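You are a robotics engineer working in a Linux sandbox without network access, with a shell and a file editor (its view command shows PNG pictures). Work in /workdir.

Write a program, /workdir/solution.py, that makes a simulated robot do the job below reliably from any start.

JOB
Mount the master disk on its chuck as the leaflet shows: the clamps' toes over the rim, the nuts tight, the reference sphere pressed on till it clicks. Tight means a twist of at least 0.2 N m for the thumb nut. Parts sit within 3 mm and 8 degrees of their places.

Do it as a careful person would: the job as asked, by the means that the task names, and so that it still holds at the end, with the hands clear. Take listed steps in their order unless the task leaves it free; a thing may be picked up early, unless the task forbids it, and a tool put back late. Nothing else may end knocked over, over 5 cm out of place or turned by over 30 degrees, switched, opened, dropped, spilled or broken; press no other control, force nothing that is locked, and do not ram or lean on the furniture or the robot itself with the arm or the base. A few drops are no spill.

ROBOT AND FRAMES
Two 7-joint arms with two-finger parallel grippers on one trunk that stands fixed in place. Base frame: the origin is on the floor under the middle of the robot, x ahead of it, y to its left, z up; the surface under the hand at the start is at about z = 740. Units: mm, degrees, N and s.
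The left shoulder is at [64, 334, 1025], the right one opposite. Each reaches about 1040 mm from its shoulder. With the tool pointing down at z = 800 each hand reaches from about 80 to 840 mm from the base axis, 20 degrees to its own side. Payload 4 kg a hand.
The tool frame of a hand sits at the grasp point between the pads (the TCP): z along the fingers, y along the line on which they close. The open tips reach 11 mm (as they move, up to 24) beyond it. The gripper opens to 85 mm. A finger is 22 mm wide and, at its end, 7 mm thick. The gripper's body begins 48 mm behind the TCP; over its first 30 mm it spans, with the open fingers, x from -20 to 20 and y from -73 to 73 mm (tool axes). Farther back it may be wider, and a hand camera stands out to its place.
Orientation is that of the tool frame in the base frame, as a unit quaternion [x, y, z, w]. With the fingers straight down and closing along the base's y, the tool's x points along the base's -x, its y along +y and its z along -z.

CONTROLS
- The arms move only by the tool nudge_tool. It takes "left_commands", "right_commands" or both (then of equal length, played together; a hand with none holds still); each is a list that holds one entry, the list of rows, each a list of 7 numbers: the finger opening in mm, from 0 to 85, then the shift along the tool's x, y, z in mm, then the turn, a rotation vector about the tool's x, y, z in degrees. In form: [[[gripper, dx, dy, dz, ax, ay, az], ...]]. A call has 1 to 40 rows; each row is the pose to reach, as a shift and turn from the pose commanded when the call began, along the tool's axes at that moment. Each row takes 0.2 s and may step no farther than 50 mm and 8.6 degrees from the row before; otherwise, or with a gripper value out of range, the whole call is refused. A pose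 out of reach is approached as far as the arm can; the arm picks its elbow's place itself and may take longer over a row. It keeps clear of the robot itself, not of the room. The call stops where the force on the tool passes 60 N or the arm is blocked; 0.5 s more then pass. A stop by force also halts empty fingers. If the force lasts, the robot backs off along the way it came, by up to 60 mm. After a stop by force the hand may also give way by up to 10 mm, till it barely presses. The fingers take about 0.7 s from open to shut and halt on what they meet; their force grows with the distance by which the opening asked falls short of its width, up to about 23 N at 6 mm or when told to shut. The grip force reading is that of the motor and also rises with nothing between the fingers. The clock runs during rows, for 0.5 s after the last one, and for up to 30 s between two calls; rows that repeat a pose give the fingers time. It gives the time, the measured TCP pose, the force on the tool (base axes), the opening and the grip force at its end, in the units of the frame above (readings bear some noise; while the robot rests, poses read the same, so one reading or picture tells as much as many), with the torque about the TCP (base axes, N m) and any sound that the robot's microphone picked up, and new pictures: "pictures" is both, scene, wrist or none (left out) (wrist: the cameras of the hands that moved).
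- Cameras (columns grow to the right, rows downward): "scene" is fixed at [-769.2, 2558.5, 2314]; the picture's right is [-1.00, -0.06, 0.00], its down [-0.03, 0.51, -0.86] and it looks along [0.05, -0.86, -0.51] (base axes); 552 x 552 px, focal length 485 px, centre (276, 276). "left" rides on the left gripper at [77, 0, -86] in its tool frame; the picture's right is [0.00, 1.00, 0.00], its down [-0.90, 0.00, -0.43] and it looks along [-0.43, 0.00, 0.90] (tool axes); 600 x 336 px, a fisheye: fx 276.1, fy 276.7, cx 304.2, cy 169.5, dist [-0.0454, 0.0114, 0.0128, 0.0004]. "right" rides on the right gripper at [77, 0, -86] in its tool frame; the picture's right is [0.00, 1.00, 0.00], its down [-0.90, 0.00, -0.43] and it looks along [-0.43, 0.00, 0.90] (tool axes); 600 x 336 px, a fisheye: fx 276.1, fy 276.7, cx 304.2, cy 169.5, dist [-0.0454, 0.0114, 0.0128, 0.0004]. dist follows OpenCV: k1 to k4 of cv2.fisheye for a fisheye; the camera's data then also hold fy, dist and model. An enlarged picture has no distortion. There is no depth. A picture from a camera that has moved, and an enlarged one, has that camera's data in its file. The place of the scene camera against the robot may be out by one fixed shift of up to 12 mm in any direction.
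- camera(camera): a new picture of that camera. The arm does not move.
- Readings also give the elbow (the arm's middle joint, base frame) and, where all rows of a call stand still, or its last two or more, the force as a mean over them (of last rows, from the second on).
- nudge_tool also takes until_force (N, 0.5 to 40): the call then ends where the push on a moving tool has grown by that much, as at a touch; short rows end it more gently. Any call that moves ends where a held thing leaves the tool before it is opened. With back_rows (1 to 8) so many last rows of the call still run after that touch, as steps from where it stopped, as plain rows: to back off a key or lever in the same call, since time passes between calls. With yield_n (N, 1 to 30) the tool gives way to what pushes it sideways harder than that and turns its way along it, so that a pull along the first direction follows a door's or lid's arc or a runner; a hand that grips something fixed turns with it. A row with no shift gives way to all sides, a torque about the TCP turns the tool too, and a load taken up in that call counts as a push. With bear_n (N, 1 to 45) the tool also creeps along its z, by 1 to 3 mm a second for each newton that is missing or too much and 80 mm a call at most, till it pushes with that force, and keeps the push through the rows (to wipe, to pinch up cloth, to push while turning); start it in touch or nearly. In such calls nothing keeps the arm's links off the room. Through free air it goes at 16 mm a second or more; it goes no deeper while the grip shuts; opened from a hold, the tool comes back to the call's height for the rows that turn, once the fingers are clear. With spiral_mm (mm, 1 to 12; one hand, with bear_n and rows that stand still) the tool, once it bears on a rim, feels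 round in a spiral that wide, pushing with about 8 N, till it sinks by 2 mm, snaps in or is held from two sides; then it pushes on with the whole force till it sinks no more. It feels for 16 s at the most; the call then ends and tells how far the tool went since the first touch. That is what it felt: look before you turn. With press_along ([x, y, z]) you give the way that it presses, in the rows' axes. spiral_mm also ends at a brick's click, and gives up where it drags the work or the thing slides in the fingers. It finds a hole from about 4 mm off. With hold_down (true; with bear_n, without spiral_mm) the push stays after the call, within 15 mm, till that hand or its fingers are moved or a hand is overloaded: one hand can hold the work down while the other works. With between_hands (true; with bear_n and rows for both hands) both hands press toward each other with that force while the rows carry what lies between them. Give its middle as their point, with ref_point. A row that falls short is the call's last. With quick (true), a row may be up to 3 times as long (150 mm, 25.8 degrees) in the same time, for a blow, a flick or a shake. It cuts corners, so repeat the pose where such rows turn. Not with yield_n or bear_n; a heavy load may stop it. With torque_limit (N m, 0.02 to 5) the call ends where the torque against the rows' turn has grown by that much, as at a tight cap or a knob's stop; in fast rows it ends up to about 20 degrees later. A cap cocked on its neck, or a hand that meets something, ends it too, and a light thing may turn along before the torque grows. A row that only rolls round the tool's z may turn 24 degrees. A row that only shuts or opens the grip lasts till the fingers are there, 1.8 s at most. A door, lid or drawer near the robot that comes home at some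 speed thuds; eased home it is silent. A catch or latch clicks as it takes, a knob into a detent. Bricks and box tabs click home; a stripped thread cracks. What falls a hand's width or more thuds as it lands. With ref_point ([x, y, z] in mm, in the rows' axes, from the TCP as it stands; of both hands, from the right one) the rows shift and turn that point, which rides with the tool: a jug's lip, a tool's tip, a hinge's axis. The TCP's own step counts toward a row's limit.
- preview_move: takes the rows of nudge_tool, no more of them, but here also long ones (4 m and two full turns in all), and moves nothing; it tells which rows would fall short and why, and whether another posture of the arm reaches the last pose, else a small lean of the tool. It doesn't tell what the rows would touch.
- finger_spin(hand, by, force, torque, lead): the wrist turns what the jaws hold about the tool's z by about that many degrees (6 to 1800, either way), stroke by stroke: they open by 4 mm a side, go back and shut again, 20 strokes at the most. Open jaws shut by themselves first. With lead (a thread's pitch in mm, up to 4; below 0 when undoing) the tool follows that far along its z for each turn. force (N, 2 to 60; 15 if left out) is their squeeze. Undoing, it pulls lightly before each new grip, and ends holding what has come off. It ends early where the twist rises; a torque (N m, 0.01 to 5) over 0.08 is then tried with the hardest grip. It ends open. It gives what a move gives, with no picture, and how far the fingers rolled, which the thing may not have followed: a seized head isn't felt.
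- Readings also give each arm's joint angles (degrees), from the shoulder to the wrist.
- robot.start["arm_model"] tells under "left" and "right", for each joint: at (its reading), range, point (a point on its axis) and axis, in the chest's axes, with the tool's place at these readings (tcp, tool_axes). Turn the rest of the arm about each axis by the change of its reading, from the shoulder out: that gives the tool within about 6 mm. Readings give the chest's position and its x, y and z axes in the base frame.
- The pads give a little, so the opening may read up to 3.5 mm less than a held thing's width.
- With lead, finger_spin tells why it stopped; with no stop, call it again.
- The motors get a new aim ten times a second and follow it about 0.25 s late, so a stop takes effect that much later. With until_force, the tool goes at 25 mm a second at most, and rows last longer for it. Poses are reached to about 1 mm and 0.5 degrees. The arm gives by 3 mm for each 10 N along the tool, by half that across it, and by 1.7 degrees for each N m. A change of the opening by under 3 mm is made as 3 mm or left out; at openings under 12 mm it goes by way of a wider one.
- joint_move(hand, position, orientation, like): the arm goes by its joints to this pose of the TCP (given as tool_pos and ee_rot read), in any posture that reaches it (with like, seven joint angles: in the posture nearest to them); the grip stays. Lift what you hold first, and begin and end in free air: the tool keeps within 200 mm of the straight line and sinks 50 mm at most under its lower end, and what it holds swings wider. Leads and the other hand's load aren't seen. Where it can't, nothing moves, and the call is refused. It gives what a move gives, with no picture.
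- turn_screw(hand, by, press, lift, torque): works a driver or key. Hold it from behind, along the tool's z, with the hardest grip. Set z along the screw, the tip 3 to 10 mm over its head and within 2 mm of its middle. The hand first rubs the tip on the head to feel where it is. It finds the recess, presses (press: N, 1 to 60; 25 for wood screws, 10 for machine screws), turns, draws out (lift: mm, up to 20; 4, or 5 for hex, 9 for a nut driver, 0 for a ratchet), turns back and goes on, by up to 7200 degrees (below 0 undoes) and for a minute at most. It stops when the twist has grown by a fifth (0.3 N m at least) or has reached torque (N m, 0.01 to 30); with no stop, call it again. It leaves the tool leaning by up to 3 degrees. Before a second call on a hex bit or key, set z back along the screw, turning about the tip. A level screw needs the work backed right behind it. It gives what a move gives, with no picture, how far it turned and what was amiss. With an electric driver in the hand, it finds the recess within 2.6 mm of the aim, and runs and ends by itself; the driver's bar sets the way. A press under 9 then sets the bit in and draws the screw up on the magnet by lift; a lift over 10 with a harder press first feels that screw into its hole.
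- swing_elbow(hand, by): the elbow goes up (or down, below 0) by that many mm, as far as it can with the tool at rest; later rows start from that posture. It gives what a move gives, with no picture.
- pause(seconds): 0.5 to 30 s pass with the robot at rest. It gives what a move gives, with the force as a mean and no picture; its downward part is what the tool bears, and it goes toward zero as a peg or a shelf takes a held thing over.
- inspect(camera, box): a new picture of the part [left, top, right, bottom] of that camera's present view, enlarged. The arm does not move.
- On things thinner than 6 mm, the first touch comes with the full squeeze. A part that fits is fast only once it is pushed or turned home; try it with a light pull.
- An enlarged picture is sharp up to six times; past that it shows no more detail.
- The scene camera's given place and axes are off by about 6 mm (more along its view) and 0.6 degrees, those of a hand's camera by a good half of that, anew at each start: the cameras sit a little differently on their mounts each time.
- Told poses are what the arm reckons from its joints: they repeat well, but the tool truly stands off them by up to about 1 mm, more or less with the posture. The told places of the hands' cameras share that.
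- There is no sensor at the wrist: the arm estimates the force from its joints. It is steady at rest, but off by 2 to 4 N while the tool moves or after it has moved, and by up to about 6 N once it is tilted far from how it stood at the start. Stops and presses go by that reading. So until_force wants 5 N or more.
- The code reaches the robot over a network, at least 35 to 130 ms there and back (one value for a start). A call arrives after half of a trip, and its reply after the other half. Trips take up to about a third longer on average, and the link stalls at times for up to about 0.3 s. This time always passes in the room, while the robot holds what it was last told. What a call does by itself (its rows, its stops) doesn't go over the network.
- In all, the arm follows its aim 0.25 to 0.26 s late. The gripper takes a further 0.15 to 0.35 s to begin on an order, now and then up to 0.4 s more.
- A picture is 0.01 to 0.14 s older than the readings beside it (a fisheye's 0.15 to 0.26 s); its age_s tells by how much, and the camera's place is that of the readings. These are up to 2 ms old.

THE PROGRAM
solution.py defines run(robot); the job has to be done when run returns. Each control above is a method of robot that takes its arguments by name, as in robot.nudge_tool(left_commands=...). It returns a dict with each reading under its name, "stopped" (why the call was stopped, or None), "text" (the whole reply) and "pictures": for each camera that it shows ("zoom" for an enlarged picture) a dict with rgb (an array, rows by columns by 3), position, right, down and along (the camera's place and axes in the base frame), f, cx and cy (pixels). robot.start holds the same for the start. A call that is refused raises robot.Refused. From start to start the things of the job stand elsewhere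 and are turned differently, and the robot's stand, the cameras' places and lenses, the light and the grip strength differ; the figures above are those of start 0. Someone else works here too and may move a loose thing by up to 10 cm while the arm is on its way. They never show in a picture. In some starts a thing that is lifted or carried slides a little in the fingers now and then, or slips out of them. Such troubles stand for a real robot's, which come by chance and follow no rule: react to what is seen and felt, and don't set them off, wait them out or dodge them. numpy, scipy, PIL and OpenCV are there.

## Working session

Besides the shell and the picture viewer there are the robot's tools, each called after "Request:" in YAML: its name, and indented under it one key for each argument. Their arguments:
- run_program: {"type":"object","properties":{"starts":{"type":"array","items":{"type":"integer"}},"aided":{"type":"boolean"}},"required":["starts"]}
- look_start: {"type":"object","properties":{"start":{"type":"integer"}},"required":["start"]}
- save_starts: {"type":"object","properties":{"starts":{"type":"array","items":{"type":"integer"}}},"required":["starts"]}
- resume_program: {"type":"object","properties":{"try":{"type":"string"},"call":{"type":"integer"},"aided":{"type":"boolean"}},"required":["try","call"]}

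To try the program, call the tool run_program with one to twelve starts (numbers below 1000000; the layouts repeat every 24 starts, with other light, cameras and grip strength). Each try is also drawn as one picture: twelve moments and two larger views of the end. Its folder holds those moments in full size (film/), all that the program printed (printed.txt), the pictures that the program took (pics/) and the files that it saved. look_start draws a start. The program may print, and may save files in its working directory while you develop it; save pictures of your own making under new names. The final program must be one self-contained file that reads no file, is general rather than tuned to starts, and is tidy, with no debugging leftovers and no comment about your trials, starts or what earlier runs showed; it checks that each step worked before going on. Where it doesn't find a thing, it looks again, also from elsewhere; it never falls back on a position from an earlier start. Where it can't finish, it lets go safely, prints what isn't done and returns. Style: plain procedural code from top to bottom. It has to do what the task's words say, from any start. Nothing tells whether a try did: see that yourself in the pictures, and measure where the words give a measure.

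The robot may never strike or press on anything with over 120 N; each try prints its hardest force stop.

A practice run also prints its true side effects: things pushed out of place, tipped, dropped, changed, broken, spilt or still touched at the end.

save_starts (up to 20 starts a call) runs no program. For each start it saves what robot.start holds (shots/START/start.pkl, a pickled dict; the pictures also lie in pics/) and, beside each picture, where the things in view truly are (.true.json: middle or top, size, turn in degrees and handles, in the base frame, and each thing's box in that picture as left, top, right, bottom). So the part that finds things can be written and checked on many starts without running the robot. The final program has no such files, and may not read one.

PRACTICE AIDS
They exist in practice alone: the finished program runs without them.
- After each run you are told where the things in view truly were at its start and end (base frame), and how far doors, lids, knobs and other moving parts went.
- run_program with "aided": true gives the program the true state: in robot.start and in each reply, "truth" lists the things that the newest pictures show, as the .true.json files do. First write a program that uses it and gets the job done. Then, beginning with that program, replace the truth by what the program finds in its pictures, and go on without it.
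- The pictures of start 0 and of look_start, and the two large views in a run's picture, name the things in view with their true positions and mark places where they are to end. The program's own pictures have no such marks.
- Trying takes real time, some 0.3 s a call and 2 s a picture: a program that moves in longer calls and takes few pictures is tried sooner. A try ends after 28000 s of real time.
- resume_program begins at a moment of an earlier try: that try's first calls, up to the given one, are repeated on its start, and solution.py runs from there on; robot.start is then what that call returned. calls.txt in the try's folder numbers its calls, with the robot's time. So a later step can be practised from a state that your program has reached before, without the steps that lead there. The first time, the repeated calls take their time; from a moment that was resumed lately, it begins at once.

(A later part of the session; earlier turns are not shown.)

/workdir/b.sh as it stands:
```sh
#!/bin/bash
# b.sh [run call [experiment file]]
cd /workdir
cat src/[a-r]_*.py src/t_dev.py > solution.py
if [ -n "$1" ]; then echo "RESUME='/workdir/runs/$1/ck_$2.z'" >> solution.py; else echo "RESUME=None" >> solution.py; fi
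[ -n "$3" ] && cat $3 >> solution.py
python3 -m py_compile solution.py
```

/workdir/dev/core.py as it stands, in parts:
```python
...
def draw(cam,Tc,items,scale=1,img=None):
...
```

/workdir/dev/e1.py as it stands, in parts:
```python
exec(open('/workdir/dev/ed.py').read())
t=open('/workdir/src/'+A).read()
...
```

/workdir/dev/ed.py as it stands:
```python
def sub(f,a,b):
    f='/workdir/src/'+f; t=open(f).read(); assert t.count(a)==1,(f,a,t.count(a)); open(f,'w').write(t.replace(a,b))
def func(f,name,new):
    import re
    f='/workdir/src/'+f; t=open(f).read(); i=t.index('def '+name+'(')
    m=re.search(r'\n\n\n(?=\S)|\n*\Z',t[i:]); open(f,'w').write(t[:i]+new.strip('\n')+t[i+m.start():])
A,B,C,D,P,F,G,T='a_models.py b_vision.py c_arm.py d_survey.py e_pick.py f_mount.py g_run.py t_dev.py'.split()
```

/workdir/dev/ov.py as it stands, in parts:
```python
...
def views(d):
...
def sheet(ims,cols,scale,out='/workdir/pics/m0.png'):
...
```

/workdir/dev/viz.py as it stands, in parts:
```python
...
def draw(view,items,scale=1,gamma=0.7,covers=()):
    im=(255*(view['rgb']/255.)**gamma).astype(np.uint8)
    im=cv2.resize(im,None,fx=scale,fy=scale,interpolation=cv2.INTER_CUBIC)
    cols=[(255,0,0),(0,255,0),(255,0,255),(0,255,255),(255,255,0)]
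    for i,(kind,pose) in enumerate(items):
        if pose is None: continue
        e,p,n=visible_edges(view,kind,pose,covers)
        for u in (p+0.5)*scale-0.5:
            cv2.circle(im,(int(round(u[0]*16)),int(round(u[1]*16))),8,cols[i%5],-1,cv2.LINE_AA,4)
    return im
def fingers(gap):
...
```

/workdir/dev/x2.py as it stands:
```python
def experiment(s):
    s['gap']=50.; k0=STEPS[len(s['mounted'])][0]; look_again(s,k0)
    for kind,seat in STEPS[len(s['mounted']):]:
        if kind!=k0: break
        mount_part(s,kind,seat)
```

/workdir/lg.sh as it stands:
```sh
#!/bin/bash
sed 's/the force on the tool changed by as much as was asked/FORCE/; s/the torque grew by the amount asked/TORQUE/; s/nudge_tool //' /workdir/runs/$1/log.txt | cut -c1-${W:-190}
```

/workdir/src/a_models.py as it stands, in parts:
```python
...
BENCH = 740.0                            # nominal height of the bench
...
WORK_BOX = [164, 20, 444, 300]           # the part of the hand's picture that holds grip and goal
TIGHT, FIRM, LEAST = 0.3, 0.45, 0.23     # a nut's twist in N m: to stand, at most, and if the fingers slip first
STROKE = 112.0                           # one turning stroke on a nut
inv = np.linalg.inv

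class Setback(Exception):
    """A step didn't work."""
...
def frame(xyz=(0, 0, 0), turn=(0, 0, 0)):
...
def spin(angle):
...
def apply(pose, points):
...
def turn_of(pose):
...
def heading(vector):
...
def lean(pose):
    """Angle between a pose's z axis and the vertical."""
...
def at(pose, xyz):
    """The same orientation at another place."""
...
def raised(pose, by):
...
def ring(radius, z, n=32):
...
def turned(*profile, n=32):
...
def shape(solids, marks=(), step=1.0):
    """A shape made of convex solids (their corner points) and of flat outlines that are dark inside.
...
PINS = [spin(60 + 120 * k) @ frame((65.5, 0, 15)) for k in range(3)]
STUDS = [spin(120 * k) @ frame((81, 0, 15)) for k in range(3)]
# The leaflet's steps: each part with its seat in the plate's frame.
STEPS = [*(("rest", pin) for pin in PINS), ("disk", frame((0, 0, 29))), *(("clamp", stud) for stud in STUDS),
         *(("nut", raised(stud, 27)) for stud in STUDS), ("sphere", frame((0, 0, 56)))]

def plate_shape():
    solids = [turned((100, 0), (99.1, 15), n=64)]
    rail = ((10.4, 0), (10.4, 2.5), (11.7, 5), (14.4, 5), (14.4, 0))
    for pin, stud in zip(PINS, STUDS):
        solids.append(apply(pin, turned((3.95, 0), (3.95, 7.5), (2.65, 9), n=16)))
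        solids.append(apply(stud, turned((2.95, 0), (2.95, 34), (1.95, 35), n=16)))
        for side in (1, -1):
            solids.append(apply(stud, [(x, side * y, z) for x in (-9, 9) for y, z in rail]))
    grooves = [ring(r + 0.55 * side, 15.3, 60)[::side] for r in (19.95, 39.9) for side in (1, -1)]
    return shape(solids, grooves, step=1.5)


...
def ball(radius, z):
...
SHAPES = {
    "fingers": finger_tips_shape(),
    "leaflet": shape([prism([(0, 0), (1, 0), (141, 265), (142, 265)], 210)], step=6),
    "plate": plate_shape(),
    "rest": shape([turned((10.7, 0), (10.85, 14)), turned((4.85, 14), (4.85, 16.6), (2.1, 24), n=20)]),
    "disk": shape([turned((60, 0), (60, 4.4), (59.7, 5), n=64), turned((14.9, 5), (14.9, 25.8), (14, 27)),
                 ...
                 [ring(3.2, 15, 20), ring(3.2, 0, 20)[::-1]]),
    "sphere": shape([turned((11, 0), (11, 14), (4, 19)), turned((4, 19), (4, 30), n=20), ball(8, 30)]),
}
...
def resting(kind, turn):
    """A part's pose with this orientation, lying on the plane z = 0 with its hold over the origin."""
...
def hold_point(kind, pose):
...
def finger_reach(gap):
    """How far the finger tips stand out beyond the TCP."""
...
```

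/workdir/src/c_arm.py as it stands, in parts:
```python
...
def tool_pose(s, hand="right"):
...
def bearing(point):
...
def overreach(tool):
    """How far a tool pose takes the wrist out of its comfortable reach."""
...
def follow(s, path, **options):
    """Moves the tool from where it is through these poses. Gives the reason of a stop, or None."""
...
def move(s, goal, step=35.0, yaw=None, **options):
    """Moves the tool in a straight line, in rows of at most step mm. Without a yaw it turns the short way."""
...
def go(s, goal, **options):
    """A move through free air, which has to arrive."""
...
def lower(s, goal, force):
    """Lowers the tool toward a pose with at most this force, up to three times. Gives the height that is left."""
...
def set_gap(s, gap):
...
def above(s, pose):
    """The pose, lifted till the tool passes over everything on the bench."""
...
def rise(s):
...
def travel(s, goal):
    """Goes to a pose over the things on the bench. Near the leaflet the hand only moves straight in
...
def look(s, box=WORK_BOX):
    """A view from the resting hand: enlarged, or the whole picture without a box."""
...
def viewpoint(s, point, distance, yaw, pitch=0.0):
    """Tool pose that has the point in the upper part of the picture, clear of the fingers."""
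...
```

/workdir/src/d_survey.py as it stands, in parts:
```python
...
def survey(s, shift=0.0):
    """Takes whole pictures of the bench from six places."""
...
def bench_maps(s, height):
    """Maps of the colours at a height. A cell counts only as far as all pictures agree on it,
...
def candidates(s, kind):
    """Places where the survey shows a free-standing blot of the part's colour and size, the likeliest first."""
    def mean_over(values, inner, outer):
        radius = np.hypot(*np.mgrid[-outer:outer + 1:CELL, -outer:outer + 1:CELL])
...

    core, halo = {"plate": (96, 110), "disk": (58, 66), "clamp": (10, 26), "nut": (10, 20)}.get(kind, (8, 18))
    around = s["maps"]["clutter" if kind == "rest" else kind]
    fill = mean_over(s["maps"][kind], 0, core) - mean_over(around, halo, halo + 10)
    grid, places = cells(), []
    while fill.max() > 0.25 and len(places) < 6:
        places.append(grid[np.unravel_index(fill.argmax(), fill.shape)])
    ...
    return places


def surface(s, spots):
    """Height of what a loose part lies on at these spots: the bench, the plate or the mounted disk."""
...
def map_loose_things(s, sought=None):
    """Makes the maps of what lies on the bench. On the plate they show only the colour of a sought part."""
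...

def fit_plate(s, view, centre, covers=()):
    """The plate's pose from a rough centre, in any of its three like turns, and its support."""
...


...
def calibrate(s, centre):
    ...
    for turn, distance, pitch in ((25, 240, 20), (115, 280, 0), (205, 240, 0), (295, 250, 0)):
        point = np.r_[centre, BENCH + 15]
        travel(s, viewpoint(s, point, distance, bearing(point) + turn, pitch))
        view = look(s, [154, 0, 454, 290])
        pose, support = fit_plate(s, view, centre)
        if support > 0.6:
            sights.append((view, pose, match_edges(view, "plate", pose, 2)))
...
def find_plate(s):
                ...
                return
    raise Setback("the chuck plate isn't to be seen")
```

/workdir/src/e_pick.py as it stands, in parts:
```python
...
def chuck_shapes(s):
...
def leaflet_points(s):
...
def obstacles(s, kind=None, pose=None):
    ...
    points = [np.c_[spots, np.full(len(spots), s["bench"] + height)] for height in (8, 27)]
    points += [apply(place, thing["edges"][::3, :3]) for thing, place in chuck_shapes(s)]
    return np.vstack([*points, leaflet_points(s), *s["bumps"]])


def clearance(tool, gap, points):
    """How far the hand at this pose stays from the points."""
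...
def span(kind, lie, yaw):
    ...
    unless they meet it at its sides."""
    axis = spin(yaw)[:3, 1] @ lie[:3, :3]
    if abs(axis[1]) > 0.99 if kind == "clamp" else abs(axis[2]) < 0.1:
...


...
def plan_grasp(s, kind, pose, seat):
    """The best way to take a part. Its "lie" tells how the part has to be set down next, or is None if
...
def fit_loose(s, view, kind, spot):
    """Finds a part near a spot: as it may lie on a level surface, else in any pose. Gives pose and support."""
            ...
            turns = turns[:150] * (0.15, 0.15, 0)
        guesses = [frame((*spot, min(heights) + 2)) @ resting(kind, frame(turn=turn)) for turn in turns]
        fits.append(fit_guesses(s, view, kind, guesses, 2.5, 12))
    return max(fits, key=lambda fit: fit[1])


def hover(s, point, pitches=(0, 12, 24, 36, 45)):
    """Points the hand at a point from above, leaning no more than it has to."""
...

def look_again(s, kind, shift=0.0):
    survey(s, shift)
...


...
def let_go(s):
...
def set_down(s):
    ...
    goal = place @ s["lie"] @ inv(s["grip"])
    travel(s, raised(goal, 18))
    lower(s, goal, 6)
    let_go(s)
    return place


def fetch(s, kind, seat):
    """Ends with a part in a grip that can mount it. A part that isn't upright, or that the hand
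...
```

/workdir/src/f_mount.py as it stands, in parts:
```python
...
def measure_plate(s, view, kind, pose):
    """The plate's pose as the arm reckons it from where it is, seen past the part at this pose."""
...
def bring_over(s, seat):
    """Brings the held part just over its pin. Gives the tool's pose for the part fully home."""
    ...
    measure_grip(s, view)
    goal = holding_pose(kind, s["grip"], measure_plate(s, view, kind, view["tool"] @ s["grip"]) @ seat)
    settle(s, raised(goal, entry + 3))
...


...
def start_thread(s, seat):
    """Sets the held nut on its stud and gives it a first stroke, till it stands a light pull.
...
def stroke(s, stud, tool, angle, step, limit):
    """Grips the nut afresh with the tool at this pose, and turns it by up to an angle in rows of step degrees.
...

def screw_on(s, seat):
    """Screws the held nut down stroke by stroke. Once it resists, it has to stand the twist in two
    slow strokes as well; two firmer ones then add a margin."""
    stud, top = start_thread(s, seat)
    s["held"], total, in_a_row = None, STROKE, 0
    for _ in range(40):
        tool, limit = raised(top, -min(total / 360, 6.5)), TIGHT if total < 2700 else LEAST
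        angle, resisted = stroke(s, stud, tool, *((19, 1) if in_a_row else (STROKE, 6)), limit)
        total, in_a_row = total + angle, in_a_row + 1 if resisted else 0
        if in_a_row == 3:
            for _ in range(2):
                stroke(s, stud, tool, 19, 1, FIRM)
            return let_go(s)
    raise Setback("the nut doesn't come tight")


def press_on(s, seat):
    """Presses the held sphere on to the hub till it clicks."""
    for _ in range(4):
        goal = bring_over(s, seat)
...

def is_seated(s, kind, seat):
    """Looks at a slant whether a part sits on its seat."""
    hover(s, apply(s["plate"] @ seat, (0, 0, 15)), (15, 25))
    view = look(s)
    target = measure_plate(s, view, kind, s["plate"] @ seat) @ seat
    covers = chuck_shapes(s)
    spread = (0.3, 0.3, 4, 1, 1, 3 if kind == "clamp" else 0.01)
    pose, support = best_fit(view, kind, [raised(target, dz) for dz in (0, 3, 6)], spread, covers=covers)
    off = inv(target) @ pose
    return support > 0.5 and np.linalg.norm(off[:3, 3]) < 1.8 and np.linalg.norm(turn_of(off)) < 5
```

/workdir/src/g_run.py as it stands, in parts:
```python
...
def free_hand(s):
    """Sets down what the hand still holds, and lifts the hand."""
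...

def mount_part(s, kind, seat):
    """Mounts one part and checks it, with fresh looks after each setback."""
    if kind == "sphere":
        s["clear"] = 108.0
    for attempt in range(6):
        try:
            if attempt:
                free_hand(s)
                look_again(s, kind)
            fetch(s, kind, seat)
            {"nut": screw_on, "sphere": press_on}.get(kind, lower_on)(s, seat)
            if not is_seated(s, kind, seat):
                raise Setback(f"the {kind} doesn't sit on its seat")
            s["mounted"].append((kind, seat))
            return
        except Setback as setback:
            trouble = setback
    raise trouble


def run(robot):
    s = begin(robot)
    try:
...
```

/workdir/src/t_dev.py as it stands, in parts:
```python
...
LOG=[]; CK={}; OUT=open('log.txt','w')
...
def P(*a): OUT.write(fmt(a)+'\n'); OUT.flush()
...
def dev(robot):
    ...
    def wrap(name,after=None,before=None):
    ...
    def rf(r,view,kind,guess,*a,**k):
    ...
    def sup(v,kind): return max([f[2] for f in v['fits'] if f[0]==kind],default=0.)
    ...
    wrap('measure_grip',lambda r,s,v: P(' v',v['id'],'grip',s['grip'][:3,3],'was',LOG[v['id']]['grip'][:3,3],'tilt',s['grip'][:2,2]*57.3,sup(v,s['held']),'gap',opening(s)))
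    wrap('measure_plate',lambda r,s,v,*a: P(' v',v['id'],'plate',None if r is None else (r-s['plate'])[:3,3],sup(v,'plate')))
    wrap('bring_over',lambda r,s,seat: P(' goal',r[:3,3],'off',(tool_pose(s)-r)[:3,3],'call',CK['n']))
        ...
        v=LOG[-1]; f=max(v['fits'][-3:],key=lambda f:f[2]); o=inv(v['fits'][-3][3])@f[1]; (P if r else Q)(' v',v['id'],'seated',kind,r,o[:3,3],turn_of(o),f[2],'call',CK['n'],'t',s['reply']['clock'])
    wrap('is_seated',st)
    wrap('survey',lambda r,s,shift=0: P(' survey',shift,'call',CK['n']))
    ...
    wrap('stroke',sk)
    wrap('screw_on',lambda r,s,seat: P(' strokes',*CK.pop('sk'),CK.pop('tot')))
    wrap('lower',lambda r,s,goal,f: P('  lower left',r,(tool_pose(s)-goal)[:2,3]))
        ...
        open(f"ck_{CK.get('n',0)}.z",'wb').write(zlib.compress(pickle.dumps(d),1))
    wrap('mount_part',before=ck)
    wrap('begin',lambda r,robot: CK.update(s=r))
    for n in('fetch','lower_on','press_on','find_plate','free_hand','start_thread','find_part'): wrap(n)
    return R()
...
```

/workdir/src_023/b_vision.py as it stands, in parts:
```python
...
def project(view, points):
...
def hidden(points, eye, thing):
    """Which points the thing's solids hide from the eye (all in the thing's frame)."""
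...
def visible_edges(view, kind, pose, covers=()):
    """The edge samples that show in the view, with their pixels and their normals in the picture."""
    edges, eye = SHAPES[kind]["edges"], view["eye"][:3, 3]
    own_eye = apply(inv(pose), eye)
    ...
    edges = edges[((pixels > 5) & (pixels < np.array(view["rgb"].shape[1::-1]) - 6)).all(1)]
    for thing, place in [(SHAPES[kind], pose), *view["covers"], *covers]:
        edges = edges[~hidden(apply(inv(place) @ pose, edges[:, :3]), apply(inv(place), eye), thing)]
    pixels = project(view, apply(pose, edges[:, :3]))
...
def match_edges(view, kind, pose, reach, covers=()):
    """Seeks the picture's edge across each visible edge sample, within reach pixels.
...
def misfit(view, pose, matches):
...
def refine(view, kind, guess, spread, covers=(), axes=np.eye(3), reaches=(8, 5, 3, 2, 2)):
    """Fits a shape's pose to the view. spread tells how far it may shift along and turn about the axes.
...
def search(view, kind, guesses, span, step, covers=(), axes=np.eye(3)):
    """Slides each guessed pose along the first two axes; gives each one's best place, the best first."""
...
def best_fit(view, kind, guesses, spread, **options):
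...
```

```bash
cd /workdir; cat > dev/e2.py <<'E'
exec(open('/workdir/dev/ed.py').read())
import re
# vision takes shapes
t=open('/workdir/src/'+B).read()
t=t.replace('''    for thing, place in [(SHAPES[kind], pose), *view["covers"], *covers]:
        edges = edges[~hidden(apply(inv(place) @ pose, edges[:, :3]), apply(inv(place), eye), thing)]''','''    for cover, place in [(thing, pose), *view["covers"], *covers]:
        edges = edges[~hidden(apply(inv(place) @ pose, edges[:, :3]), apply(inv(place), eye), cover)]''')
t=t.replace('SHAPES[kind]["edges"]','thing["edges"]'); t=re.sub(r'\bkind\b','thing',t)
open('/workdir/src/'+B,'w').write(t)
for f in (D,P,F):
    t=open('/workdir/src/'+f).read()
    t=re.sub(r'\b(search|best_fit|refine|match_edges)\(view, ("\w+"|kind),',r'\1(view, SHAPES[\2],',t)
    open('/workdir/src/'+f,'w').write(t)
sub(A,'''TIGHT, FIRM, LEAST = 0.3, 0.45, 0.23     # a nut's twist in N m: to stand, at most, and if the fingers slip first
STROKE = 112.0                           # one turning stroke on a nut
''','''PLATE_BOX = [154, 0, 454, 290]           # the part of it that holds the whole plate
TIGHT, FIRM, LEAST = 0.3, 0.45, 0.21     # a nut's twist in N m: to stand, at most, and if the fingers slip first
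STROKE = 112.0                           # one turning stroke on a nut
THREAD = 2160.0                          # a nut's way down its stud: six turns of 1 mm
''')
sub(A,'''# The leaflet's steps: each part with its seat in the plate's frame.
STEPS = [*(("rest", pin) for pin in PINS), ("disk", frame((0, 0, 29))), *(("clamp", stud) for stud in STUDS),''','''DISK_SEAT = frame((0, 0, 29))
# The leaflet's steps: each part with its seat in the plate's frame.
STEPS = [*(("rest", pin) for pin in PINS), ("disk", DISK_SEAT), *(("clamp", stud) for stud in STUDS),''')
sub(A,'''def plate_shape():
    solids = [turned((100, 0), (99.1, 15), n=64)]
''','''def plate_shape(mounted=()):
    """The chuck plate, as one shape with what is mounted on it."""
    solids = [turned((100, 0), (99.1, 15), n=64)]
    solids += [apply(seat, solid) for kind, seat in mounted for solid in SHAPES[kind]["solids"]]
''')
func(D,'fit_plate','''
def see_plate(s, centre, turn, distance, pitch):
    """Looks at the plate near a rough centre. Gives the view, the plate's pose and its support.
    A bare plate looks alike in three turns."""
    point, plate = np.r_[centre, s["bench"] + 15], plate_shape(s["mounted"])
    travel(s, viewpoint(s, point, distance, bearing(point) + turn, pitch))
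    view = look(s, PLATE_BOX)
    heights = range(-16, 17, 4) if s["plate"] is None else [0]
    guesses = search(view, plate, [frame((*centre, s["bench"] + dz)) for dz in heights], 30, 2.5)
    pose, _ = best_fit(view, plate, guesses[:2], (9, 9, 9, 0.5, 0.5, 0.01), reaches=(10, 6, 4, 2))
    if pose is None:
        return view, None, 0.0
    guesses = search(view, plate, [pose @ spin(a) for a in np.arange(0, 360 if s["mounted"] else 120, 1.5)], 0, 1.5)
    return view, *best_fit(view, plate, guesses[:2], (3, 3, 3, 0.5, 0.5, 2), reaches=(4, 3, 2, 2))
''')
sub(D,'''        point = np.r_[centre, BENCH + 15]
        travel(s, viewpoint(s, point, distance, bearing(point) + turn, pitch))
        view = look(s, [154, 0, 454, 290])
        pose, support = fit_plate(s, view, centre)
''','''        view, pose, support = see_plate(s, centre, turn, distance, pitch)
''')
sub(D,'''    raise Setback("the chuck plate isn't to be seen")
''','''    raise Setback("the chuck plate isn't to be seen")


def look_again(s, kind, shift=0.0):
    """Surveys the bench afresh for a part, and follows the plate if that has been shifted."""
    survey(s, shift)
    s["maps"] = bench_maps(s, s["bench"] + 15)
    for centre in [*candidates(s, "plate")[:1], s["plate"][:2, 3]]:
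        _, pose, support = see_plate(s, centre, 25, 240, 20)
        if support > 0.5:
            turn = (heading((inv(s["plate"]) @ pose)[:3, 0]) + 60) % 120 - 60
            if np.linalg.norm((pose - s["plate"])[:2, 3]) > 1.5 or abs(turn) > 1:
                s["plate"] = frame((*pose[:2, 3], s["bench"]), (0, 0, heading(pose[:3, 0])))
            break
    map_loose_things(s, kind)
    set_gap(s, 50)
''')
func(P,'look_again','#X')
sub(P,'#X\n\n\n','')
sub(D,'''    around = s["maps"]["clutter" if kind == "rest" else kind]
''','''    around = (s["maps"][kind] + s["maps"]["clutter" if kind == "rest" else kind]) / 2
''')
sub(D,'len(places) < 6','len(places) < 8')
func(P,'find_part','''
def likely_spots(s, kind):
    """Where to look for a part. One that has fallen on the plate comes first. A nut doesn't stand out
    on the disk, so all of that is searched when a nut is missing."""
    spots = candidates(s, kind)
    if kind == "nut" and s["fresh"] and len(spots) < [other for other, _ in STEPS[len(s["mounted"]):]].count(kind):
        spots += list(apply(s["plate"], ring(38, 0, 8))[:, :2])
    return sorted(spots, key=lambda spot: surface(s, spot) == s["bench"])


def find_part(s, kind, seat, known):
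    """Finds a loose part and plans its grasp, looking afresh where it isn't at the expected place."""
    for shift in (None, 40, -40):
        if shift is not None:
            look_again(s, kind, shift)
        plans = []
        for spot in known + likely_spots(s, kind):
            hover(s, np.r_[spot, surface(s, spot) + 10])
            pose, support = fit_loose(s, look(s), kind, spot)
            if support > 0.35:
                plans.append(plan_grasp(s, kind, pose, seat))
                plans[-1]["score"] += 250 * min(support - 0.58, 0) + 15 * (surface(s, pose[:2, 3]) > s["bench"])
                if plans[-1]["score"] > -22 and support > 0.55:
                    break
            elif not s["fresh"]:
                break
        if plans:
            return max(plans, key=lambda plan: plan["score"])
    raise Setback(f"no {kind} is to be seen")
''')
sub(P,'''        guesses = [frame((*spot, min(heights) + 2)) @ resting(kind, frame(turn=turn)) for turn in turns]
''','''        guesses = [frame((*spot, min(heights) + 2 + 8 * (k % 3 == 0))) @ resting(kind, frame(turn=turn))
                   for k, turn in enumerate(turns)]
''')
sub(P,'''    travel(s, raised(goal, 18))
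    lower(s, goal, 6)
''','''    travel(s, above(s, goal))
    if lower(s, raised(goal, 10), 12) > 5:
        s["bumps"].append(place[None, :3, 3])
        raise Setback(f"the place for the {s['held']} isn't free")
    lower(s, goal, 6)
''')
func(F,'measure_plate','''
def measure_seat(s, view, kind, seat, pose):
    """A seat's pose as the arm reckons it from where it is, seen past the part at this pose.
    It is measured on the plate; the sphere's seat on the disk, which has some play."""
    name, offset = ("disk", DISK_SEAT) if kind == "sphere" else ("plate", np.eye(4))
    covers = [(SHAPES[kind], pose), *(cover for cover in chuck_shapes(s) if cover[0] is not SHAPES[name])]
    found, support = refine(view, SHAPES[name], s["plate"] @ offset, (1.5, 1.5, 0.4, 0.15, 0.15, 0.2), covers,
                            reaches=(12, 8, 5, 3, 2, 2))
    if support < 0.45:
        raise Setback(f"the {name} isn't where it was")
    return found @ inv(offset) @ seat
''')
sub(F,'''measure_plate(s, view, kind, view["tool"] @ s["grip"]) @ seat)''','''measure_seat(s, view, kind, seat, view["tool"] @ s["grip"]))''')
func(F,'screw_on','''
def screw_on(s, seat):
    """Screws the held nut down stroke by stroke, slowly once it resists. At the thread's end it has to
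    stand the twist three times; two firmer strokes then add a margin."""
    stud, top = start_thread(s, seat)
    s["held"], s["state"] = None, "threaded"
    total, resisted, proofs = STROKE, False, 0
    for _ in range(45):
        tool, limit = raised(top, -min(total / 360, 6.5)), TIGHT if total < THREAD + 150 else LEAST
        angle, resisted = stroke(s, stud, tool, *((19, 1) if resisted else (STROKE, 6)), limit)
        total += angle
        proofs += resisted and total > THREAD - 40
        if proofs == 3:
            for _ in range(2):
                stroke(s, stud, tool, 19, 1, FIRM)
            s["state"] = "fast"
            break
    let_go(s)
''')
func(F,'press_on','''
def press(s, forces):
    """Presses down with one force after the other, till it clicks."""
    s["heard"] = ""
    for force in forces:
        move(s, raised(tool_pose(s), -30), step=1.5, until_force=force)
        if "snap" in s["heard"] or "click" in s["heard"]:
            s["state"] = "fast"
            return


def press_on(s, seat):
    """Presses the held sphere on to the hub till it clicks; from above if it slides in the fingers."""
    for _ in range(4):
        goal = bring_over(s, seat)
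        if lower(s, raised(goal, 4), 8) < 2:
            break
    else:
        raise Setback("the sphere doesn't go on the hub")
    press(s, (24, 32))
    let_go(s)
    if s["state"] != "fast":
        set_gap(s, 0)
        pusher = at(goal, apply(goal @ s["grip"], (0, 0, 30))) @ frame((0, 0, -8 - finger_reach(0)))
        go(s, raised(pusher, 12), step=10)
        press(s, (28, 40))
        rise(s)
''')
func(F,'is_seated','''
def is_seated(s, kind, seat):
    """Looks at a slant whether a part sits on its seat."""
    set_gap(s, 50)
    hover(s, apply(s["plate"] @ seat, (0, 0, 15)), (15, 25))
    view = look(s)
    target = measure_seat(s, view, kind, seat, s["plate"] @ seat)
    play = 1.5 if kind == "disk" else 0.4
    pose, support = best_fit(view, SHAPES[kind], [raised(target, dz) for dz in (0, 3, 6)],
                             (play, play, 4, 1, 1, 3 if kind == "clamp" else 0.01), covers=chuck_shapes(s))
    off = inv(target) @ pose
    return support > 0.5 and np.linalg.norm(off[:3, 3]) < 2.2 and np.linalg.norm(turn_of(off)) < 5
''')
func(G,'mount_part','''
def mount_part(s, kind, seat):
    """Mounts one part and checks it, with fresh looks after each setback. Gives what is amiss, or None."""
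    s["state"], s["clear"] = "loose", 108.0 if kind == "sphere" else 74.0
    for attempt in range(7):
        try:
            if attempt:
                free_hand(s)
                look_again(s, kind)
            if s["state"] == "loose":
                fetch(s, kind, seat)
                {"nut": screw_on, "sphere": press_on}.get(kind, lower_on)(s, seat)
            if is_seated(s, kind, seat):
                break
            if s["state"] == "placed" and attempt:
                s["state"] = "loose"
            raise Setback(f"the {kind} doesn't sit on its seat")
        except Setback as setback:
            trouble = setback
    else:
        raise trouble
''')
E
echo
```

```text
(no output)
```

```bash
cd /workdir; python3 - <<'E'
t=open('/workdir/dev/e2.py').read()
i=t.index("func(G,'mount_part'")
t=t[:i]+"""func(G,'mount_part','''
def mount_part(s, kind, seat):
    \"\"\"Mounts one part and checks it, with fresh looks after each setback.\"\"\"
    s["stage"], s["clear"] = "loose", 108.0 if kind == "sphere" else 74.0
    for attempt in range(7):
        try:
            if attempt:
                free_hand(s)
                look_again(s, kind)
                if is_seated(s, kind, seat):
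                    return
            if s["stage"] == "loose":
                fetch(s, kind, seat)
                {"nut": screw_on, "sphere": press_on}.get(kind, lower_on)(s, seat)
            if is_seated(s, kind, seat):
                return
            trouble = f"the {kind} doesn't sit on its seat"
        except Setback as setback:
            trouble = str(setback)
    raise Setback(trouble)
''')
sub(G,'''        print("The master disk is mounted.")
''','''            s["mounted"].append((kind, seat))
            if kind in ("nut", "sphere") and s["stage"] != "fast":
                print(f"Not confirmed: a {kind} sits on its seat, but wasn't felt or heard to be fast.")
        print("All parts are mounted.")
''')
sub(F,'''    s["heard"] = ""
    for force in forces:''','''    for force in forces:''')
sub(F,'''        goal = bring_over(s, seat)
        if lower(s, raised(goal, 4), 8) < 2:''','''        goal, s["heard"] = bring_over(s, seat), ""
        if lower(s, raised(goal, 3), 10) < 2:''')
sub(T,'''    def rf(r,view,kind,guess,*a,**k):
''','''    def rf(r,view,thing,guess,*a,**k):
        kind=next((k for k,v in SHAPES.items() if v is thing),'plate')
''')
sub(T,'''    wrap('measure_plate',lambda r,s,v,*a: P(' v',v['id'],'plate',None if r is None else (r-s['plate'])[:3,3],sup(v,'plate')))''',
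'''    wrap('measure_seat',lambda r,s,v,kind,seat,pose: P(' v',v['id'],'seat',(r-s['plate']@seat)[:3,3],sup(v,'disk' if kind=='sphere' else 'plate')))
    wrap('see_plate',lambda r,s,centre,*a: None if s['plate'] is None else P(' v',r[0]['id'],'plate again',centre-s['plate'][:2,3],None if r[1] is None else ((r[1]-s['plate'])[:3,3].round(1).tolist(),round(heading((inv(s['plate'])@r[1])[:3,0]),1)),r[2]))''')
sub(T,'''(P if r else Q)(' v',v['id'],'seated',''','''(P if r or CK.get('retry') else Q)(' v',v['id'],'seated',''')
sub(T,'''    wrap('begin',''','''    wrap('look_again',lambda r,*a,**k: CK.update(retry=1)); wrap('fetch',lambda r,*a,**k: CK.update(retry=0))
    wrap('begin',''')
sub(T,"for n in('fetch','lower_on'","for n in('lower_on'")
sub(T,'''mount_part(s,kind,seat)
        else''','''mount_part(s,kind,seat); s['mounted'].append((kind,seat))
        else''')
"""
t=t.replace('s["state"]','s["stage"]')
open('/workdir/dev/e2.py','w').write(t)
E
python3 dev/e2.py; sed -i 's/visible_edges(view,kind,pose,covers)/visible_edges(view,SHAPES[kind],pose,covers)/' dev/viz.py; sed -i 's/^        mount_part(s,kind,seat)$/        mount_part(s,kind,seat); s["mounted"].append((kind,seat))/' dev/x2.py; ./b.sh; grep -n "search(\|best_fit(\|refine(\|match_edges(" src/[d-g]*.py | grep -v SHAPES | cut -c1-150; for r in 2 3 11; do ./lg.sh 023_start$r | grep -v "head pan" | grep -A200 ^SPHERE | grep -B7 -m1 "seated"; ./lg.sh 023_start$r | grep "seated disk"; ./lg.sh 023_start$r | grep -A200 ^SPHERE | grep -m3 "FORCE\|snap" ; done
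```

```text
src/d_survey.py:116:    guesses = search(view, plate, [frame((*centre, s["bench"] + dz)) for dz in heights], 30, 2.5)
src/d_survey.py:117:    pose, _ = best_fit(view, plate, guesses[:2], (9, 9, 9, 0.5, 0.5, 0.01), reaches=(10, 6, 4, 2))
src/d_survey.py:120:    guesses = search(view, plate, [pose @ spin(a) for a in np.arange(0, 360 if s["mounted"] else 120, 1.5)], 0, 1.5)
src/d_survey.py:121:    return view, *best_fit(view, plate, guesses[:2], (3, 3, 3, 0.5, 0.5, 2), reaches=(4, 3, 2, 2))
 took sphere gap 21.9 call 692
 v 68 grip [0.23, -0.08, 29.41] was [0.51, 0.0, 29.4] tilt [0.22, -0.07] 0.84 gap 21.9
 v 68 plate [-0.37, -0.51, -0.05] 0.88
 goal [658.94, -352.35, 825.11] off [-0.34, 0.05, 11.89] call 697
  lower left -1.11 [0.26, -0.05]
  # 699 row 20 : FORCE {'heard': 'snap'} pos [660.3, -352.0, 820.9] F [-0.4, 0.7, 4.8] gap 21.9
 v 69 plate [-0.22, -0.26, -0.16] 0.86
 v 69 seated sphere True [0.15, -0.1, 0.76] [0.23, 0.16, 0.0] 0.95 call 704 t 1585.6
 v 33 seated disk True [0.05, -0.16, -0.12] [-0.21, 0.19, 0.0] 0.91 call 165 t 266.8
  # 660 row 11 : FORCE  pos [500.2, -559.5, 766.7] F [-0.3, 0.2, 2.5] gap 21.6
  # 678 row 11 : FORCE  pos [511.0, -547.8, 763.9] F [0.6, 1.8, 2.7] gap 21.6
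  # 699 row 20 : FORCE {'heard': 'snap'} pos [660.3, -352.0, 820.9] F [-0.4, 0.7, 4.8] gap 21.9
 took sphere gap 21.8 call 672
 v 66 grip [0.03, -0.04, 28.91] was [-0.05, 0.0, 28.89] tilt [0.48, -0.35] 0.9 gap 21.8
 v 66 plate [-0.11, 0.17, 0.1] 0.9
 goal [601.94, -419.51, 825.26] off [-0.24, -0.29, 10.94] call 679
  lower left -1.06 [0.66, -0.29]
  # 681 row 19 : FORCE {'heard': 'snap'} pos [603.5, -419.3, 821.3] F [0.8, -1.9, 2.8] gap 21.4
 v 67 plate [0.28, 0.08, 0.01] 0.87
 v 67 seated sphere False [-0.03, 0.05, 0.74] [-0.16, -0.1, 0.0] 0.22 call 686 t 1463.6
 v 33 seated disk True [0.27, 0.11, 0.05] [-0.04, 0.36, -0.0] 0.92 call 168 t 255.0
  # 641 row 11 : FORCE  pos [479.3, -580.3, 767.4] F [-0.1, -1.1, 2.0] gap 21.8
  # 681 row 19 : FORCE {'heard': 'snap'} pos [603.5, -419.3, 821.3] F [0.8, -1.9, 2.8] gap 21.4
 took sphere gap 21.2 call 707
 v 60 grip [-1.44, -0.02, 31.38] was [0.04, 0.0, 29.33] tilt [-0.54, -0.05] 0.87 gap 21.2
 v 60 plate [-0.25, 0.08, -0.32] 0.84
 goal [714.8, -413.11, 826.18] off [0.1, -0.19, 12.32] call 713
  lower left -3.18 [0.1, 0.11]
  # 715 row 20 : FORCE {'heard': 'snap'} pos [716.0, -412.7, 820.1] F [1.2, 2.7, 4.8] gap 21.2
 v 61 plate [-0.08, 0.05, -0.2] 0.82
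 v 61 seated sphere True [-0.22, 0.19, 0.36] [-0.56, -0.74, -0.0] 0.86 call 720 t 1572.1
 v 25 seated disk True [-0.03, 0.03, -0.28] [-0.17, 0.25, 0.0] 0.89 call 130 t 205.9
  # 676 row 10 : FORCE  pos [495.1, -565.7, 765.5] F [0.3, 0.4, 0.9] gap 22.0
  # 693 row 10 : FORCE  pos [510.8, -547.4, 762.3] F [2.0, -0.7, 4.1] gap 22.0
  # 715 row 20 : FORCE {'heard': 'snap'} pos [716.0, -412.7, 820.1] F [1.2, 2.7, 4.8] gap 21.2
```

```bash
cd /workdir; cat dev/n3.py
```

```text
exec(open('/workdir/dev/n2.py').read().split("if __name__=='__main__':\n    runs")[0])
from multiprocessing import Pool
MOD={'nut':(lambda p:shape([turned((p[0],p[3]),(p[1],15)),turned((8,0),(8,5),n=24)],[ring(p[2],15,20)]),[12.8,12.45,3.28,5]),
'rest':(lambda p:shape([turned((p[0], 0), (p[1], 14)), turned((p[2], 14), (p[2], p[4]), (p[3], 24), n=20)]),[10.75,10.75,4.85,2.2,17]),
'clamp':(lambda p:shape([prism([(-p[0], 0), (p[0], 0), (p[0], p[2]), (-p[0], p[2])], p[1]),prism([(-p[0], 19), (-p[4], 19), (-p[4], p[5]), (-p[6], p[2]), (-p[0], p[2])], p[3])],[ring(p[7], p[2], 20)]),[10.9,9.93,26.8,8,28,22,23,3.55]),
'disk':(lambda p:shape([turned((60, 0), (60, p[0]), (p[1], 5), n=64), turned((p[2], 5), (p[2], p[3]), (p[4], 27)),turned((p[5], 27), (p[5], 33), (p[6], 35), n=20)]),[4.3,59.3,15,26,14,4,2.65]),
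'sphere':(lambda p:shape([turned((p[0], 0), (p[0], p[1]), (p[2], p[3])), turned((p[2], p[3]), (p[2], 30), n=20), ball(p[4], p[5])]),[11,14,4,19,8,30])}
def opt(kind):
    C=cases(kind,RUNS)[::STEP.get(kind,1)]; mk,p=MOD[kind]; p=list(p)
    def f(p):
        SHAPES[kind]=mk(p); t=0
        for v,q,_ in C:
            q,_=refine(v,kind,q,(1.5,1.5,0.1,0.3,0.3,0.01 if kind not in('clamp',) else 2),reaches=(3,2))
            m=match_edges(v,kind,q,2); t+=m[3]@np.exp(-(misfit(v,q,m)/0.9)**2)/m[4]
        return t/len(C)
    best=b0=f(p)
    for st in (0.2,0.2,0.1):
        for i in range(len(p)):
            for sg in (1,-1):
                q=list(p); q[i]=round(q[i]+sg*st,2); v=f(q)
                if v>best+0.001: best,p=v,q; break
    SHAPES[kind]=mk(p)
    return f"{kind} {len(C)} {b0:.3f}->{best:.3f} {p} {score(kind,C)}"
STEP={'rest':2,'clamp':2}
RUNS=sum([glob.glob('/workdir/runs/'+a) for a in sys.argv[1].split(',')],[])
with Pool(4) as P_: print(*P_.map(opt,sys.argv[2:]),sep='\n')
```

```bash
cd /workdir; cat > dev/n4.py <<'E'
exec(open('/workdir/dev/ov.py').read().split("if __name__")[0])
C=[]
for d in sum([glob.glob('/workdir/runs/'+a) for a in sys.argv[1].split(',')],[]):
    try: L=views(d)
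    except Exception: continue
    for v in L['log']:
        f=[x for x in v['fits'] if x[0]=='sphere']
        if not f: continue
        b=max(f,key=lambda x:x[2])
        if v['held']=='sphere': C.append((v,v['tool']@v['grip'],'held'))
        elif b[2]>0.6 and lean(b[1])<3 and b[1][2,3]<750: C.append((v,b[1],'loose'))
def mk(p): return shape([turned((p[0], 0), (p[6], p[1]), (p[7], p[3])), turned((p[2], p[3]), (p[2], p[5]), n=20), ball(p[4], p[5])])
def f(p,show=0):
    sh=mk(p); t=0; out=[]
    for v,q,w in C:
        q,sup=refine(v,sh,q,(1.5,1.5,0.1,0.3,0.3,0.01),reaches=(4,3,2))
        m=match_edges(v,sh,q,2); t+=m[3]@np.exp(-(misfit(v,q,m)/0.9)**2)/m[4]; out.append(f'{w}{sup:.2f}')
    if show: print(*out)
    return t/len(C)
p=[11,14,4,19,8,30,11,4]; best=b0=f(p,1)
for st in (0.3,0.3,0.2,0.1):
    for i in range(len(p)):
        for sg in (1,-1):
            q=list(p); q[i]=round(q[i]+sg*st,2); v=f(q)
            if v>best+0.001: best,p=v,q; break
print(b0,best,p); f(p,1)
SHAPES['sphere']=mk(p)
ims=[]
for v,q,w in [c for c in C if c[2]=='held'][:2]+C[:1]:
    q,_=refine(v,SHAPES['sphere'],q,(1.5,1.5,0.1,0.3,0.3,0.01)); c=project(v,hold_point('sphere',q)+(0,0,10)).astype(int)
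    im=draw(v,[('sphere',q)],scale=2); ims.append(im[2*c[1]-200:2*c[1]+200,2*c[0]-180:2*c[0]+180])
sheet(ims,3,1)
E
python3 dev/n4.py '023_start2,023_start3,023_start11'
```

```text
loose0.93 loose0.95 held0.81 loose0.95 loose0.93 held0.88 loose0.90 loose0.89 held0.62
0.7029520308705157 0.8299024448710478 [10.7, 14.0, 4, 19.2, 7.9, 30.0, 10.8, 3.7]
loose0.96 loose0.97 held0.90 loose0.97 loose0.96 held0.92 loose0.95 loose0.93 held0.91
```

View /workdir/pics/m0.png

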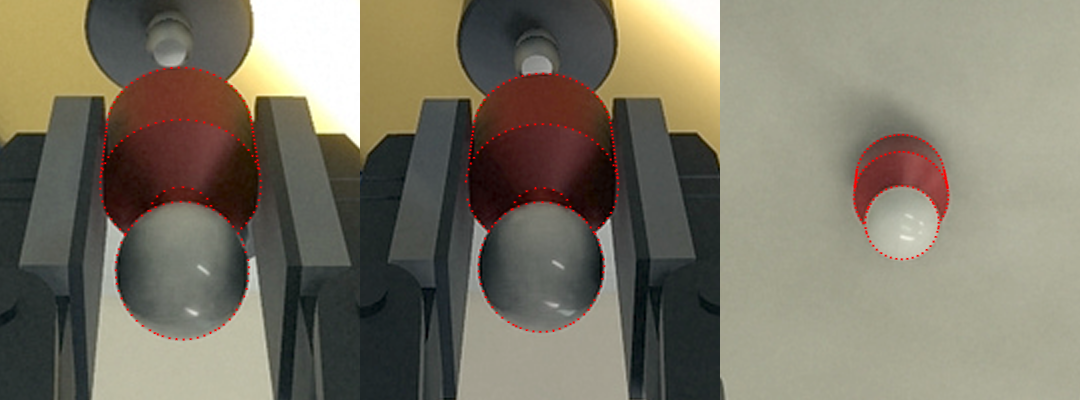

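```bash
cd /workdir; python3 - <<'E'
exec(open('/workdir/dev/ed.py').read())
sub(A,'shape([turned((11, 0), (11, 14), (4, 19)), turned((4, 19), (4, 30), n=20), ball(8, 30)])','shape([turned((10.75, 0), (10.8, 14), (3.8, 19.2)), turned((3.9, 19), (3.9, 30), n=20), ball(7.9, 30)])')
sub(P,'''            spin(yaw)[:3, 1]''','''            spin(yaw)[:3, 1]''') if 0 else 0
E
cat > dev/x4.py <<'E'
DROPS={0,2,3,4,6,7,9,10}
_dev=dev
def dev(robot):
    r=_dev(robot); G=globals(); b0=G['bring_over']; done=set(); rng=np.random.default_rng(int(robot.start['right_tool_pos'][0]*10))
    def bo(s,seat):
        n=len(s['mounted'])
        if n in DROPS and n not in done:
            done.add(n); a=tool_pose(s); b=(s['plate']@seat)[:3,3]; d=b[:2]-a[:2,3]; t=rng.uniform(0.3,1.0)
            p=np.r_[a[:2,3]+t*d,a[2,3]]; k=0.3 if s['held']=='disk' else 1
            g=above(s,frame(p,(*rng.uniform(-25*k,25*k,2),0))@at(a,0))
            if overreach(g)>0 or clearance(g,50,leaflet_points(s))<10: g=at(a,p)
            try: travel(s,g)
            except Setback: pass
            s['gap']=60.; u=d/np.linalg.norm(d)*rng.uniform(0,50)*(t<0.85)
            o=tool_pose(s); follow(s,[frame((*(u*j/4),0))@o for j in range(1,5)])
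            P(' DROP',s['held'],(p-s['plate'][:3,3])[:2]); CK['dropped']=s['held']; s['held']=None
            raise Setback('test drop')
        return b0(s,seat)
    G['bring_over']=bo
    s0=G['survey']
    def sv(s,shift=0.):
        s0(s,shift); seen={}
        for v in LOG[-6:]:
            for t in v['truth'] or []:
                if CK.get('dropped') and t['name'].split()[-1]==CK['dropped']: seen[tuple(np.round(t['centre']).astype(int).tolist())]=round(t.get('tilt',0) or 0)
        if seen: P('  truth',seen)
    G['survey']=sv
    return r
E
./b.sh "" "" dev/x4.py
```

```text
(no output)
```

Request:
run_program:
  starts: [8,13,14]
  aided: true

```text
start 8: the program ran to its end; ended at 3668 s after 1422 calls; force stops 0; side effects: dc nut0 on the floor; picture: runs/029_start8/film.png
truly, at the start (base frame, mm): chuck plate middle [666.0, -357.0, 765.0], turned -88.0 degrees; disk rest middle [456.0, -348.0, 752.0], turned -75.0 degrees; disk rest middle [451.0, -246.0, 752.0], turned 100.0 degrees; disk rest middle [509.0, -536.0, 752.0], turned -60.0 degrees; master disk middle [672.0, -166.0, 765.0], turned -5.0 degrees; toe clamp middle [706.0, -558.0, 753.0], turned -10.0 degrees; toe clamp middle [567.0, -568.0, 753.0], turned -77.0 degrees; toe clamp middle [701.0, -509.0, 753.0], turned 88.0 degrees; thumb nut middle [509.0, -414.0, 747.0], turned 122.0 degrees; thumb nut middle [476.0, -642.0, 747.0], turned -58.0 degrees; thumb nut middle [749.0, -604.0, 747.0], turned 11.0 degrees; reference sphere middle [695.0, -696.0, 750.0], turned -132.0 degrees; slotted holder middle [550.0, -50.0, 757.0], turned -90.0 degrees; gold flat middle [598.0, 35.0, 768.0], turned -90.0 degrees; slotted holder middle [620.0, -50.0, 757.0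], turned -90.0 degrees; blue lens middle [636.0, 35.0, 768.0], turned -90.0 degrees
truly, at the end (base frame, mm): chuck plate middle [667.0, -357.0, 765.0], turned -88.0 degrees; disk rest middle [701.0, -413.0, 768.0], turned 167.0 degrees; disk rest middle [697.0, -299.0, 768.0], turned -162.0 degrees; disk rest middle [601.0, -359.0, 768.0], turned -44.0 degrees; master disk middle [669.0, -357.0, 787.0], turned -2.0 degrees; toe clamp middle [628.0, -295.0, 769.0], turned 124.0 degrees; toe clamp middle [739.0, -354.0, 769.0], turned 2.0 degrees; toe clamp middle [633.0, -421.0, 769.0], turned -121.0 degrees; thumb nut middle [-241.0, -226.0, 7.0], turned -83.0 degrees; thumb nut middle [748.0, -354.0, 790.0], turned 141.0 degrees; thumb nut middle [624.0, -288.0, 790.0], turned 69.0 degrees; reference sphere middle [695.0, -696.0, 750.0], turned -132.0 degrees; breadboard middle [655.0, 235.0, 752.0], turned -90.0 degrees; gold flat middle [598.0, 35.0, 768.0], turned -90.0 degrees; blue lens middle [636.0, 35.0, 768.0], turned -90.0 degrees
  ! 47 lower_on test drop
  ! 193 lower_on test drop
  ! 312 lower_on test drop
  ! 398 lower_on test drop
  ! 570 lower_on test drop
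  ! 693 start_thread test drop
  ! 1075 start_thread test drop
  ! 1131 pick the nut isn't where it was
  ! 1193 pick a move didn't arrive: stopped in row 4 (right hand): the held thing left the tool; the commanded pose is now the measured one
  ! 1249 pick the nut isn't where it was
  ! 1306 pick the nut isn't where it was
  ! 1363 pick the nut isn't where it was
  ! 1419 pick the nut isn't where it was
  ! 1419 mount_part the nut isn't where it was
Stopped, as the nut isn't where it was. Not done: nut, sphere

start 13: the program ran to its end; ended at 4220 s after 1938 calls; force stops 0; side effects: none; picture: runs/029_start13/film.png
truly, at the start (base frame, mm): chuck plate middle [585.0, -384.0, 765.0], turned -90.0 degrees; disk rest middle [403.0, -147.0, 752.0], turned -103.0 degrees; disk rest middle [392.0, -235.0, 752.0], turned 177.0 degrees; disk rest middle [408.0, -451.0, 752.0], turned 140.0 degrees; master disk middle [576.0, -202.0, 765.0], turned 89.0 degrees; toe clamp middle [438.0, -617.0, 753.0], turned -85.0 degrees; toe clamp middle [714.0, -558.0, 753.0], turned -31.0 degrees; thumb nut middle [632.0, -693.0, 747.0], turned 108.0 degrees; thumb nut middle [531.0, -591.0, 747.0], turned 138.0 degrees; thumb nut middle [617.0, -544.0, 747.0], turned 57.0 degrees; reference sphere middle [512.0, -529.0, 750.0], turned -94.0 degrees; slotted holder middle [500.0, -50.0, 757.0], turned -90.0 degrees; gold flat middle [548.0, 35.0, 768.0], turned -90.0 degrees; slotted holder middle [570.0, -50.0, 757.0], turned -90.0 degrees; blue lens middle [586.0, 35.0, 768.0], turned -90.0 degrees; white screen middle [624.0, 35.0, 768.0], turned -90.0 degrees
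truly, at the end (base frame, mm): 
  ! 45 pick the fingers didn't close on the rest
  ! 88 lower_on test drop
  ! 233 lower_on test drop
  ! 302 lower_on test drop
  ! 388 lower_on test drop
  ! 537 lower_on test drop
  ! 622 start_thread test drop
  ! 969 start_thread test drop
  ! 1148 fetch the nut can't be taken upright
  ! 1277 start_thread the nut doesn't take the thread
  ! 1465 fetch the nut can't be taken upright
  ! 1645 fetch the nut can't be taken upright
  ! 1776 start_thread the nut doesn't take the thread
  ! 1929 start_thread the nut doesn't take the thread
  ! 1929 mount_part the nut doesn't take the thread
Stopped, as the nut doesn't take the thread. Not done: nut, sphere

start 14: the program ran to its end; ended at 1752 s after 832 calls; force stops 0; side effects: ft holder2 was pushed out of place; ft holder0 was pushed out of place; ft holder1 was pushed out of place; picture: runs/029_start14/film.png
truly, at the start (base frame, mm): chuck plate middle [668.0, -444.0, 765.0], turned -75.0 degrees; disk rest middle [498.0, -152.0, 752.0], turned 100.0 degrees; disk rest middle [519.0, -238.0, 752.0], turned 16.0 degrees; disk rest middle [442.0, -364.0, 752.0], turned -68.0 degrees; master disk middle [629.0, -222.0, 765.0], turned 172.0 degrees; toe clamp middle [499.0, -602.0, 753.0], turned -84.0 degrees; toe clamp middle [503.0, -356.0, 753.0], turned 51.0 degrees; toe clamp middle [608.0, -643.0, 753.0], turned 0.0 degrees; thumb nut middle [646.0, -789.0, 747.0], turned -98.0 degrees; thumb nut middle [458.0, -675.0, 747.0], turned -18.0 degrees; thumb nut middle [756.0, -717.0, 747.0], turned -143.0 degrees; reference sphere middle [534.0, -683.0, 750.0], turned 133.0 degrees; gold flat middle [598.0, -15.0, 768.0], turned -90.0 degrees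; blue lens middle [636.0, -15.0, 768.0], turned -90.0 degrees; slotted holder middle [550.0, -100.0, 757.0], turned -90.0 degrees; white screen middle [674.0, -15.0, 768.0], turned -90.0 degrees
truly, at the end (base frame, mm): chuck plate middle [668.0, -444.0, 765.0], turned -75.0 degrees; disk rest middle [685.0, -381.0, 768.0], turned 33.0 degrees; disk rest middle [605.0, -461.0, 768.0], turned 9.0 degrees; disk rest middle [715.0, -490.0, 768.0], turned 23.0 degrees; master disk middle [669.0, -444.0, 787.0], turned 170.0 degrees; toe clamp middle [616.0, -392.0, 769.0], turned 134.0 degrees; toe clamp middle [588.0, -404.0, 778.0], turned 43.0 degrees; toe clamp middle [739.0, -424.0, 769.0], turned 15.0 degrees; thumb nut middle [646.0, -789.0, 747.0], turned -98.0 degrees; thumb nut middle [458.0, -675.0, 747.0], turned -18.0 degrees; thumb nut middle [756.0, -717.0, 747.0], turned -143.0 degrees; reference sphere middle [534.0, -683.0, 750.0], turned 133.0 degrees; slotted holder middle [431.0, -509.0, 757.0], turned -128.0 degrees; slotted holder middle [525.0, -504.0, 757.0], turned 68.0 degrees; slotted holder middle [418.0, -294.0, 757.0], turned -97.0 degrees; breadboard middle [655.0, 185.0, 752.0], turned -90.0 degrees
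  ! 47 lower_on test drop
  ! 142 lower_on test drop
  ! 276 set_down the place for the rest isn't free
  ! 330 pick the fingers met something above the rest
  ! 440 lower_on test drop
  ! 507 lower_on test drop
  ! 619 lower_on test drop
  ! 655 pick the clamp isn't where it was
  ! 690 pick the clamp isn't where it was
  ! 725 pick the clamp isn't where it was
  ! 760 pick the clamp isn't where it was
  ! 795 pick the clamp isn't where it was
  ! 830 pick the clamp isn't where it was
  ! 830 mount_part the clamp isn't where it was
Stopped, as the clamp isn't where it was. Not done: clamp, nut, nut, nut, sphere
```

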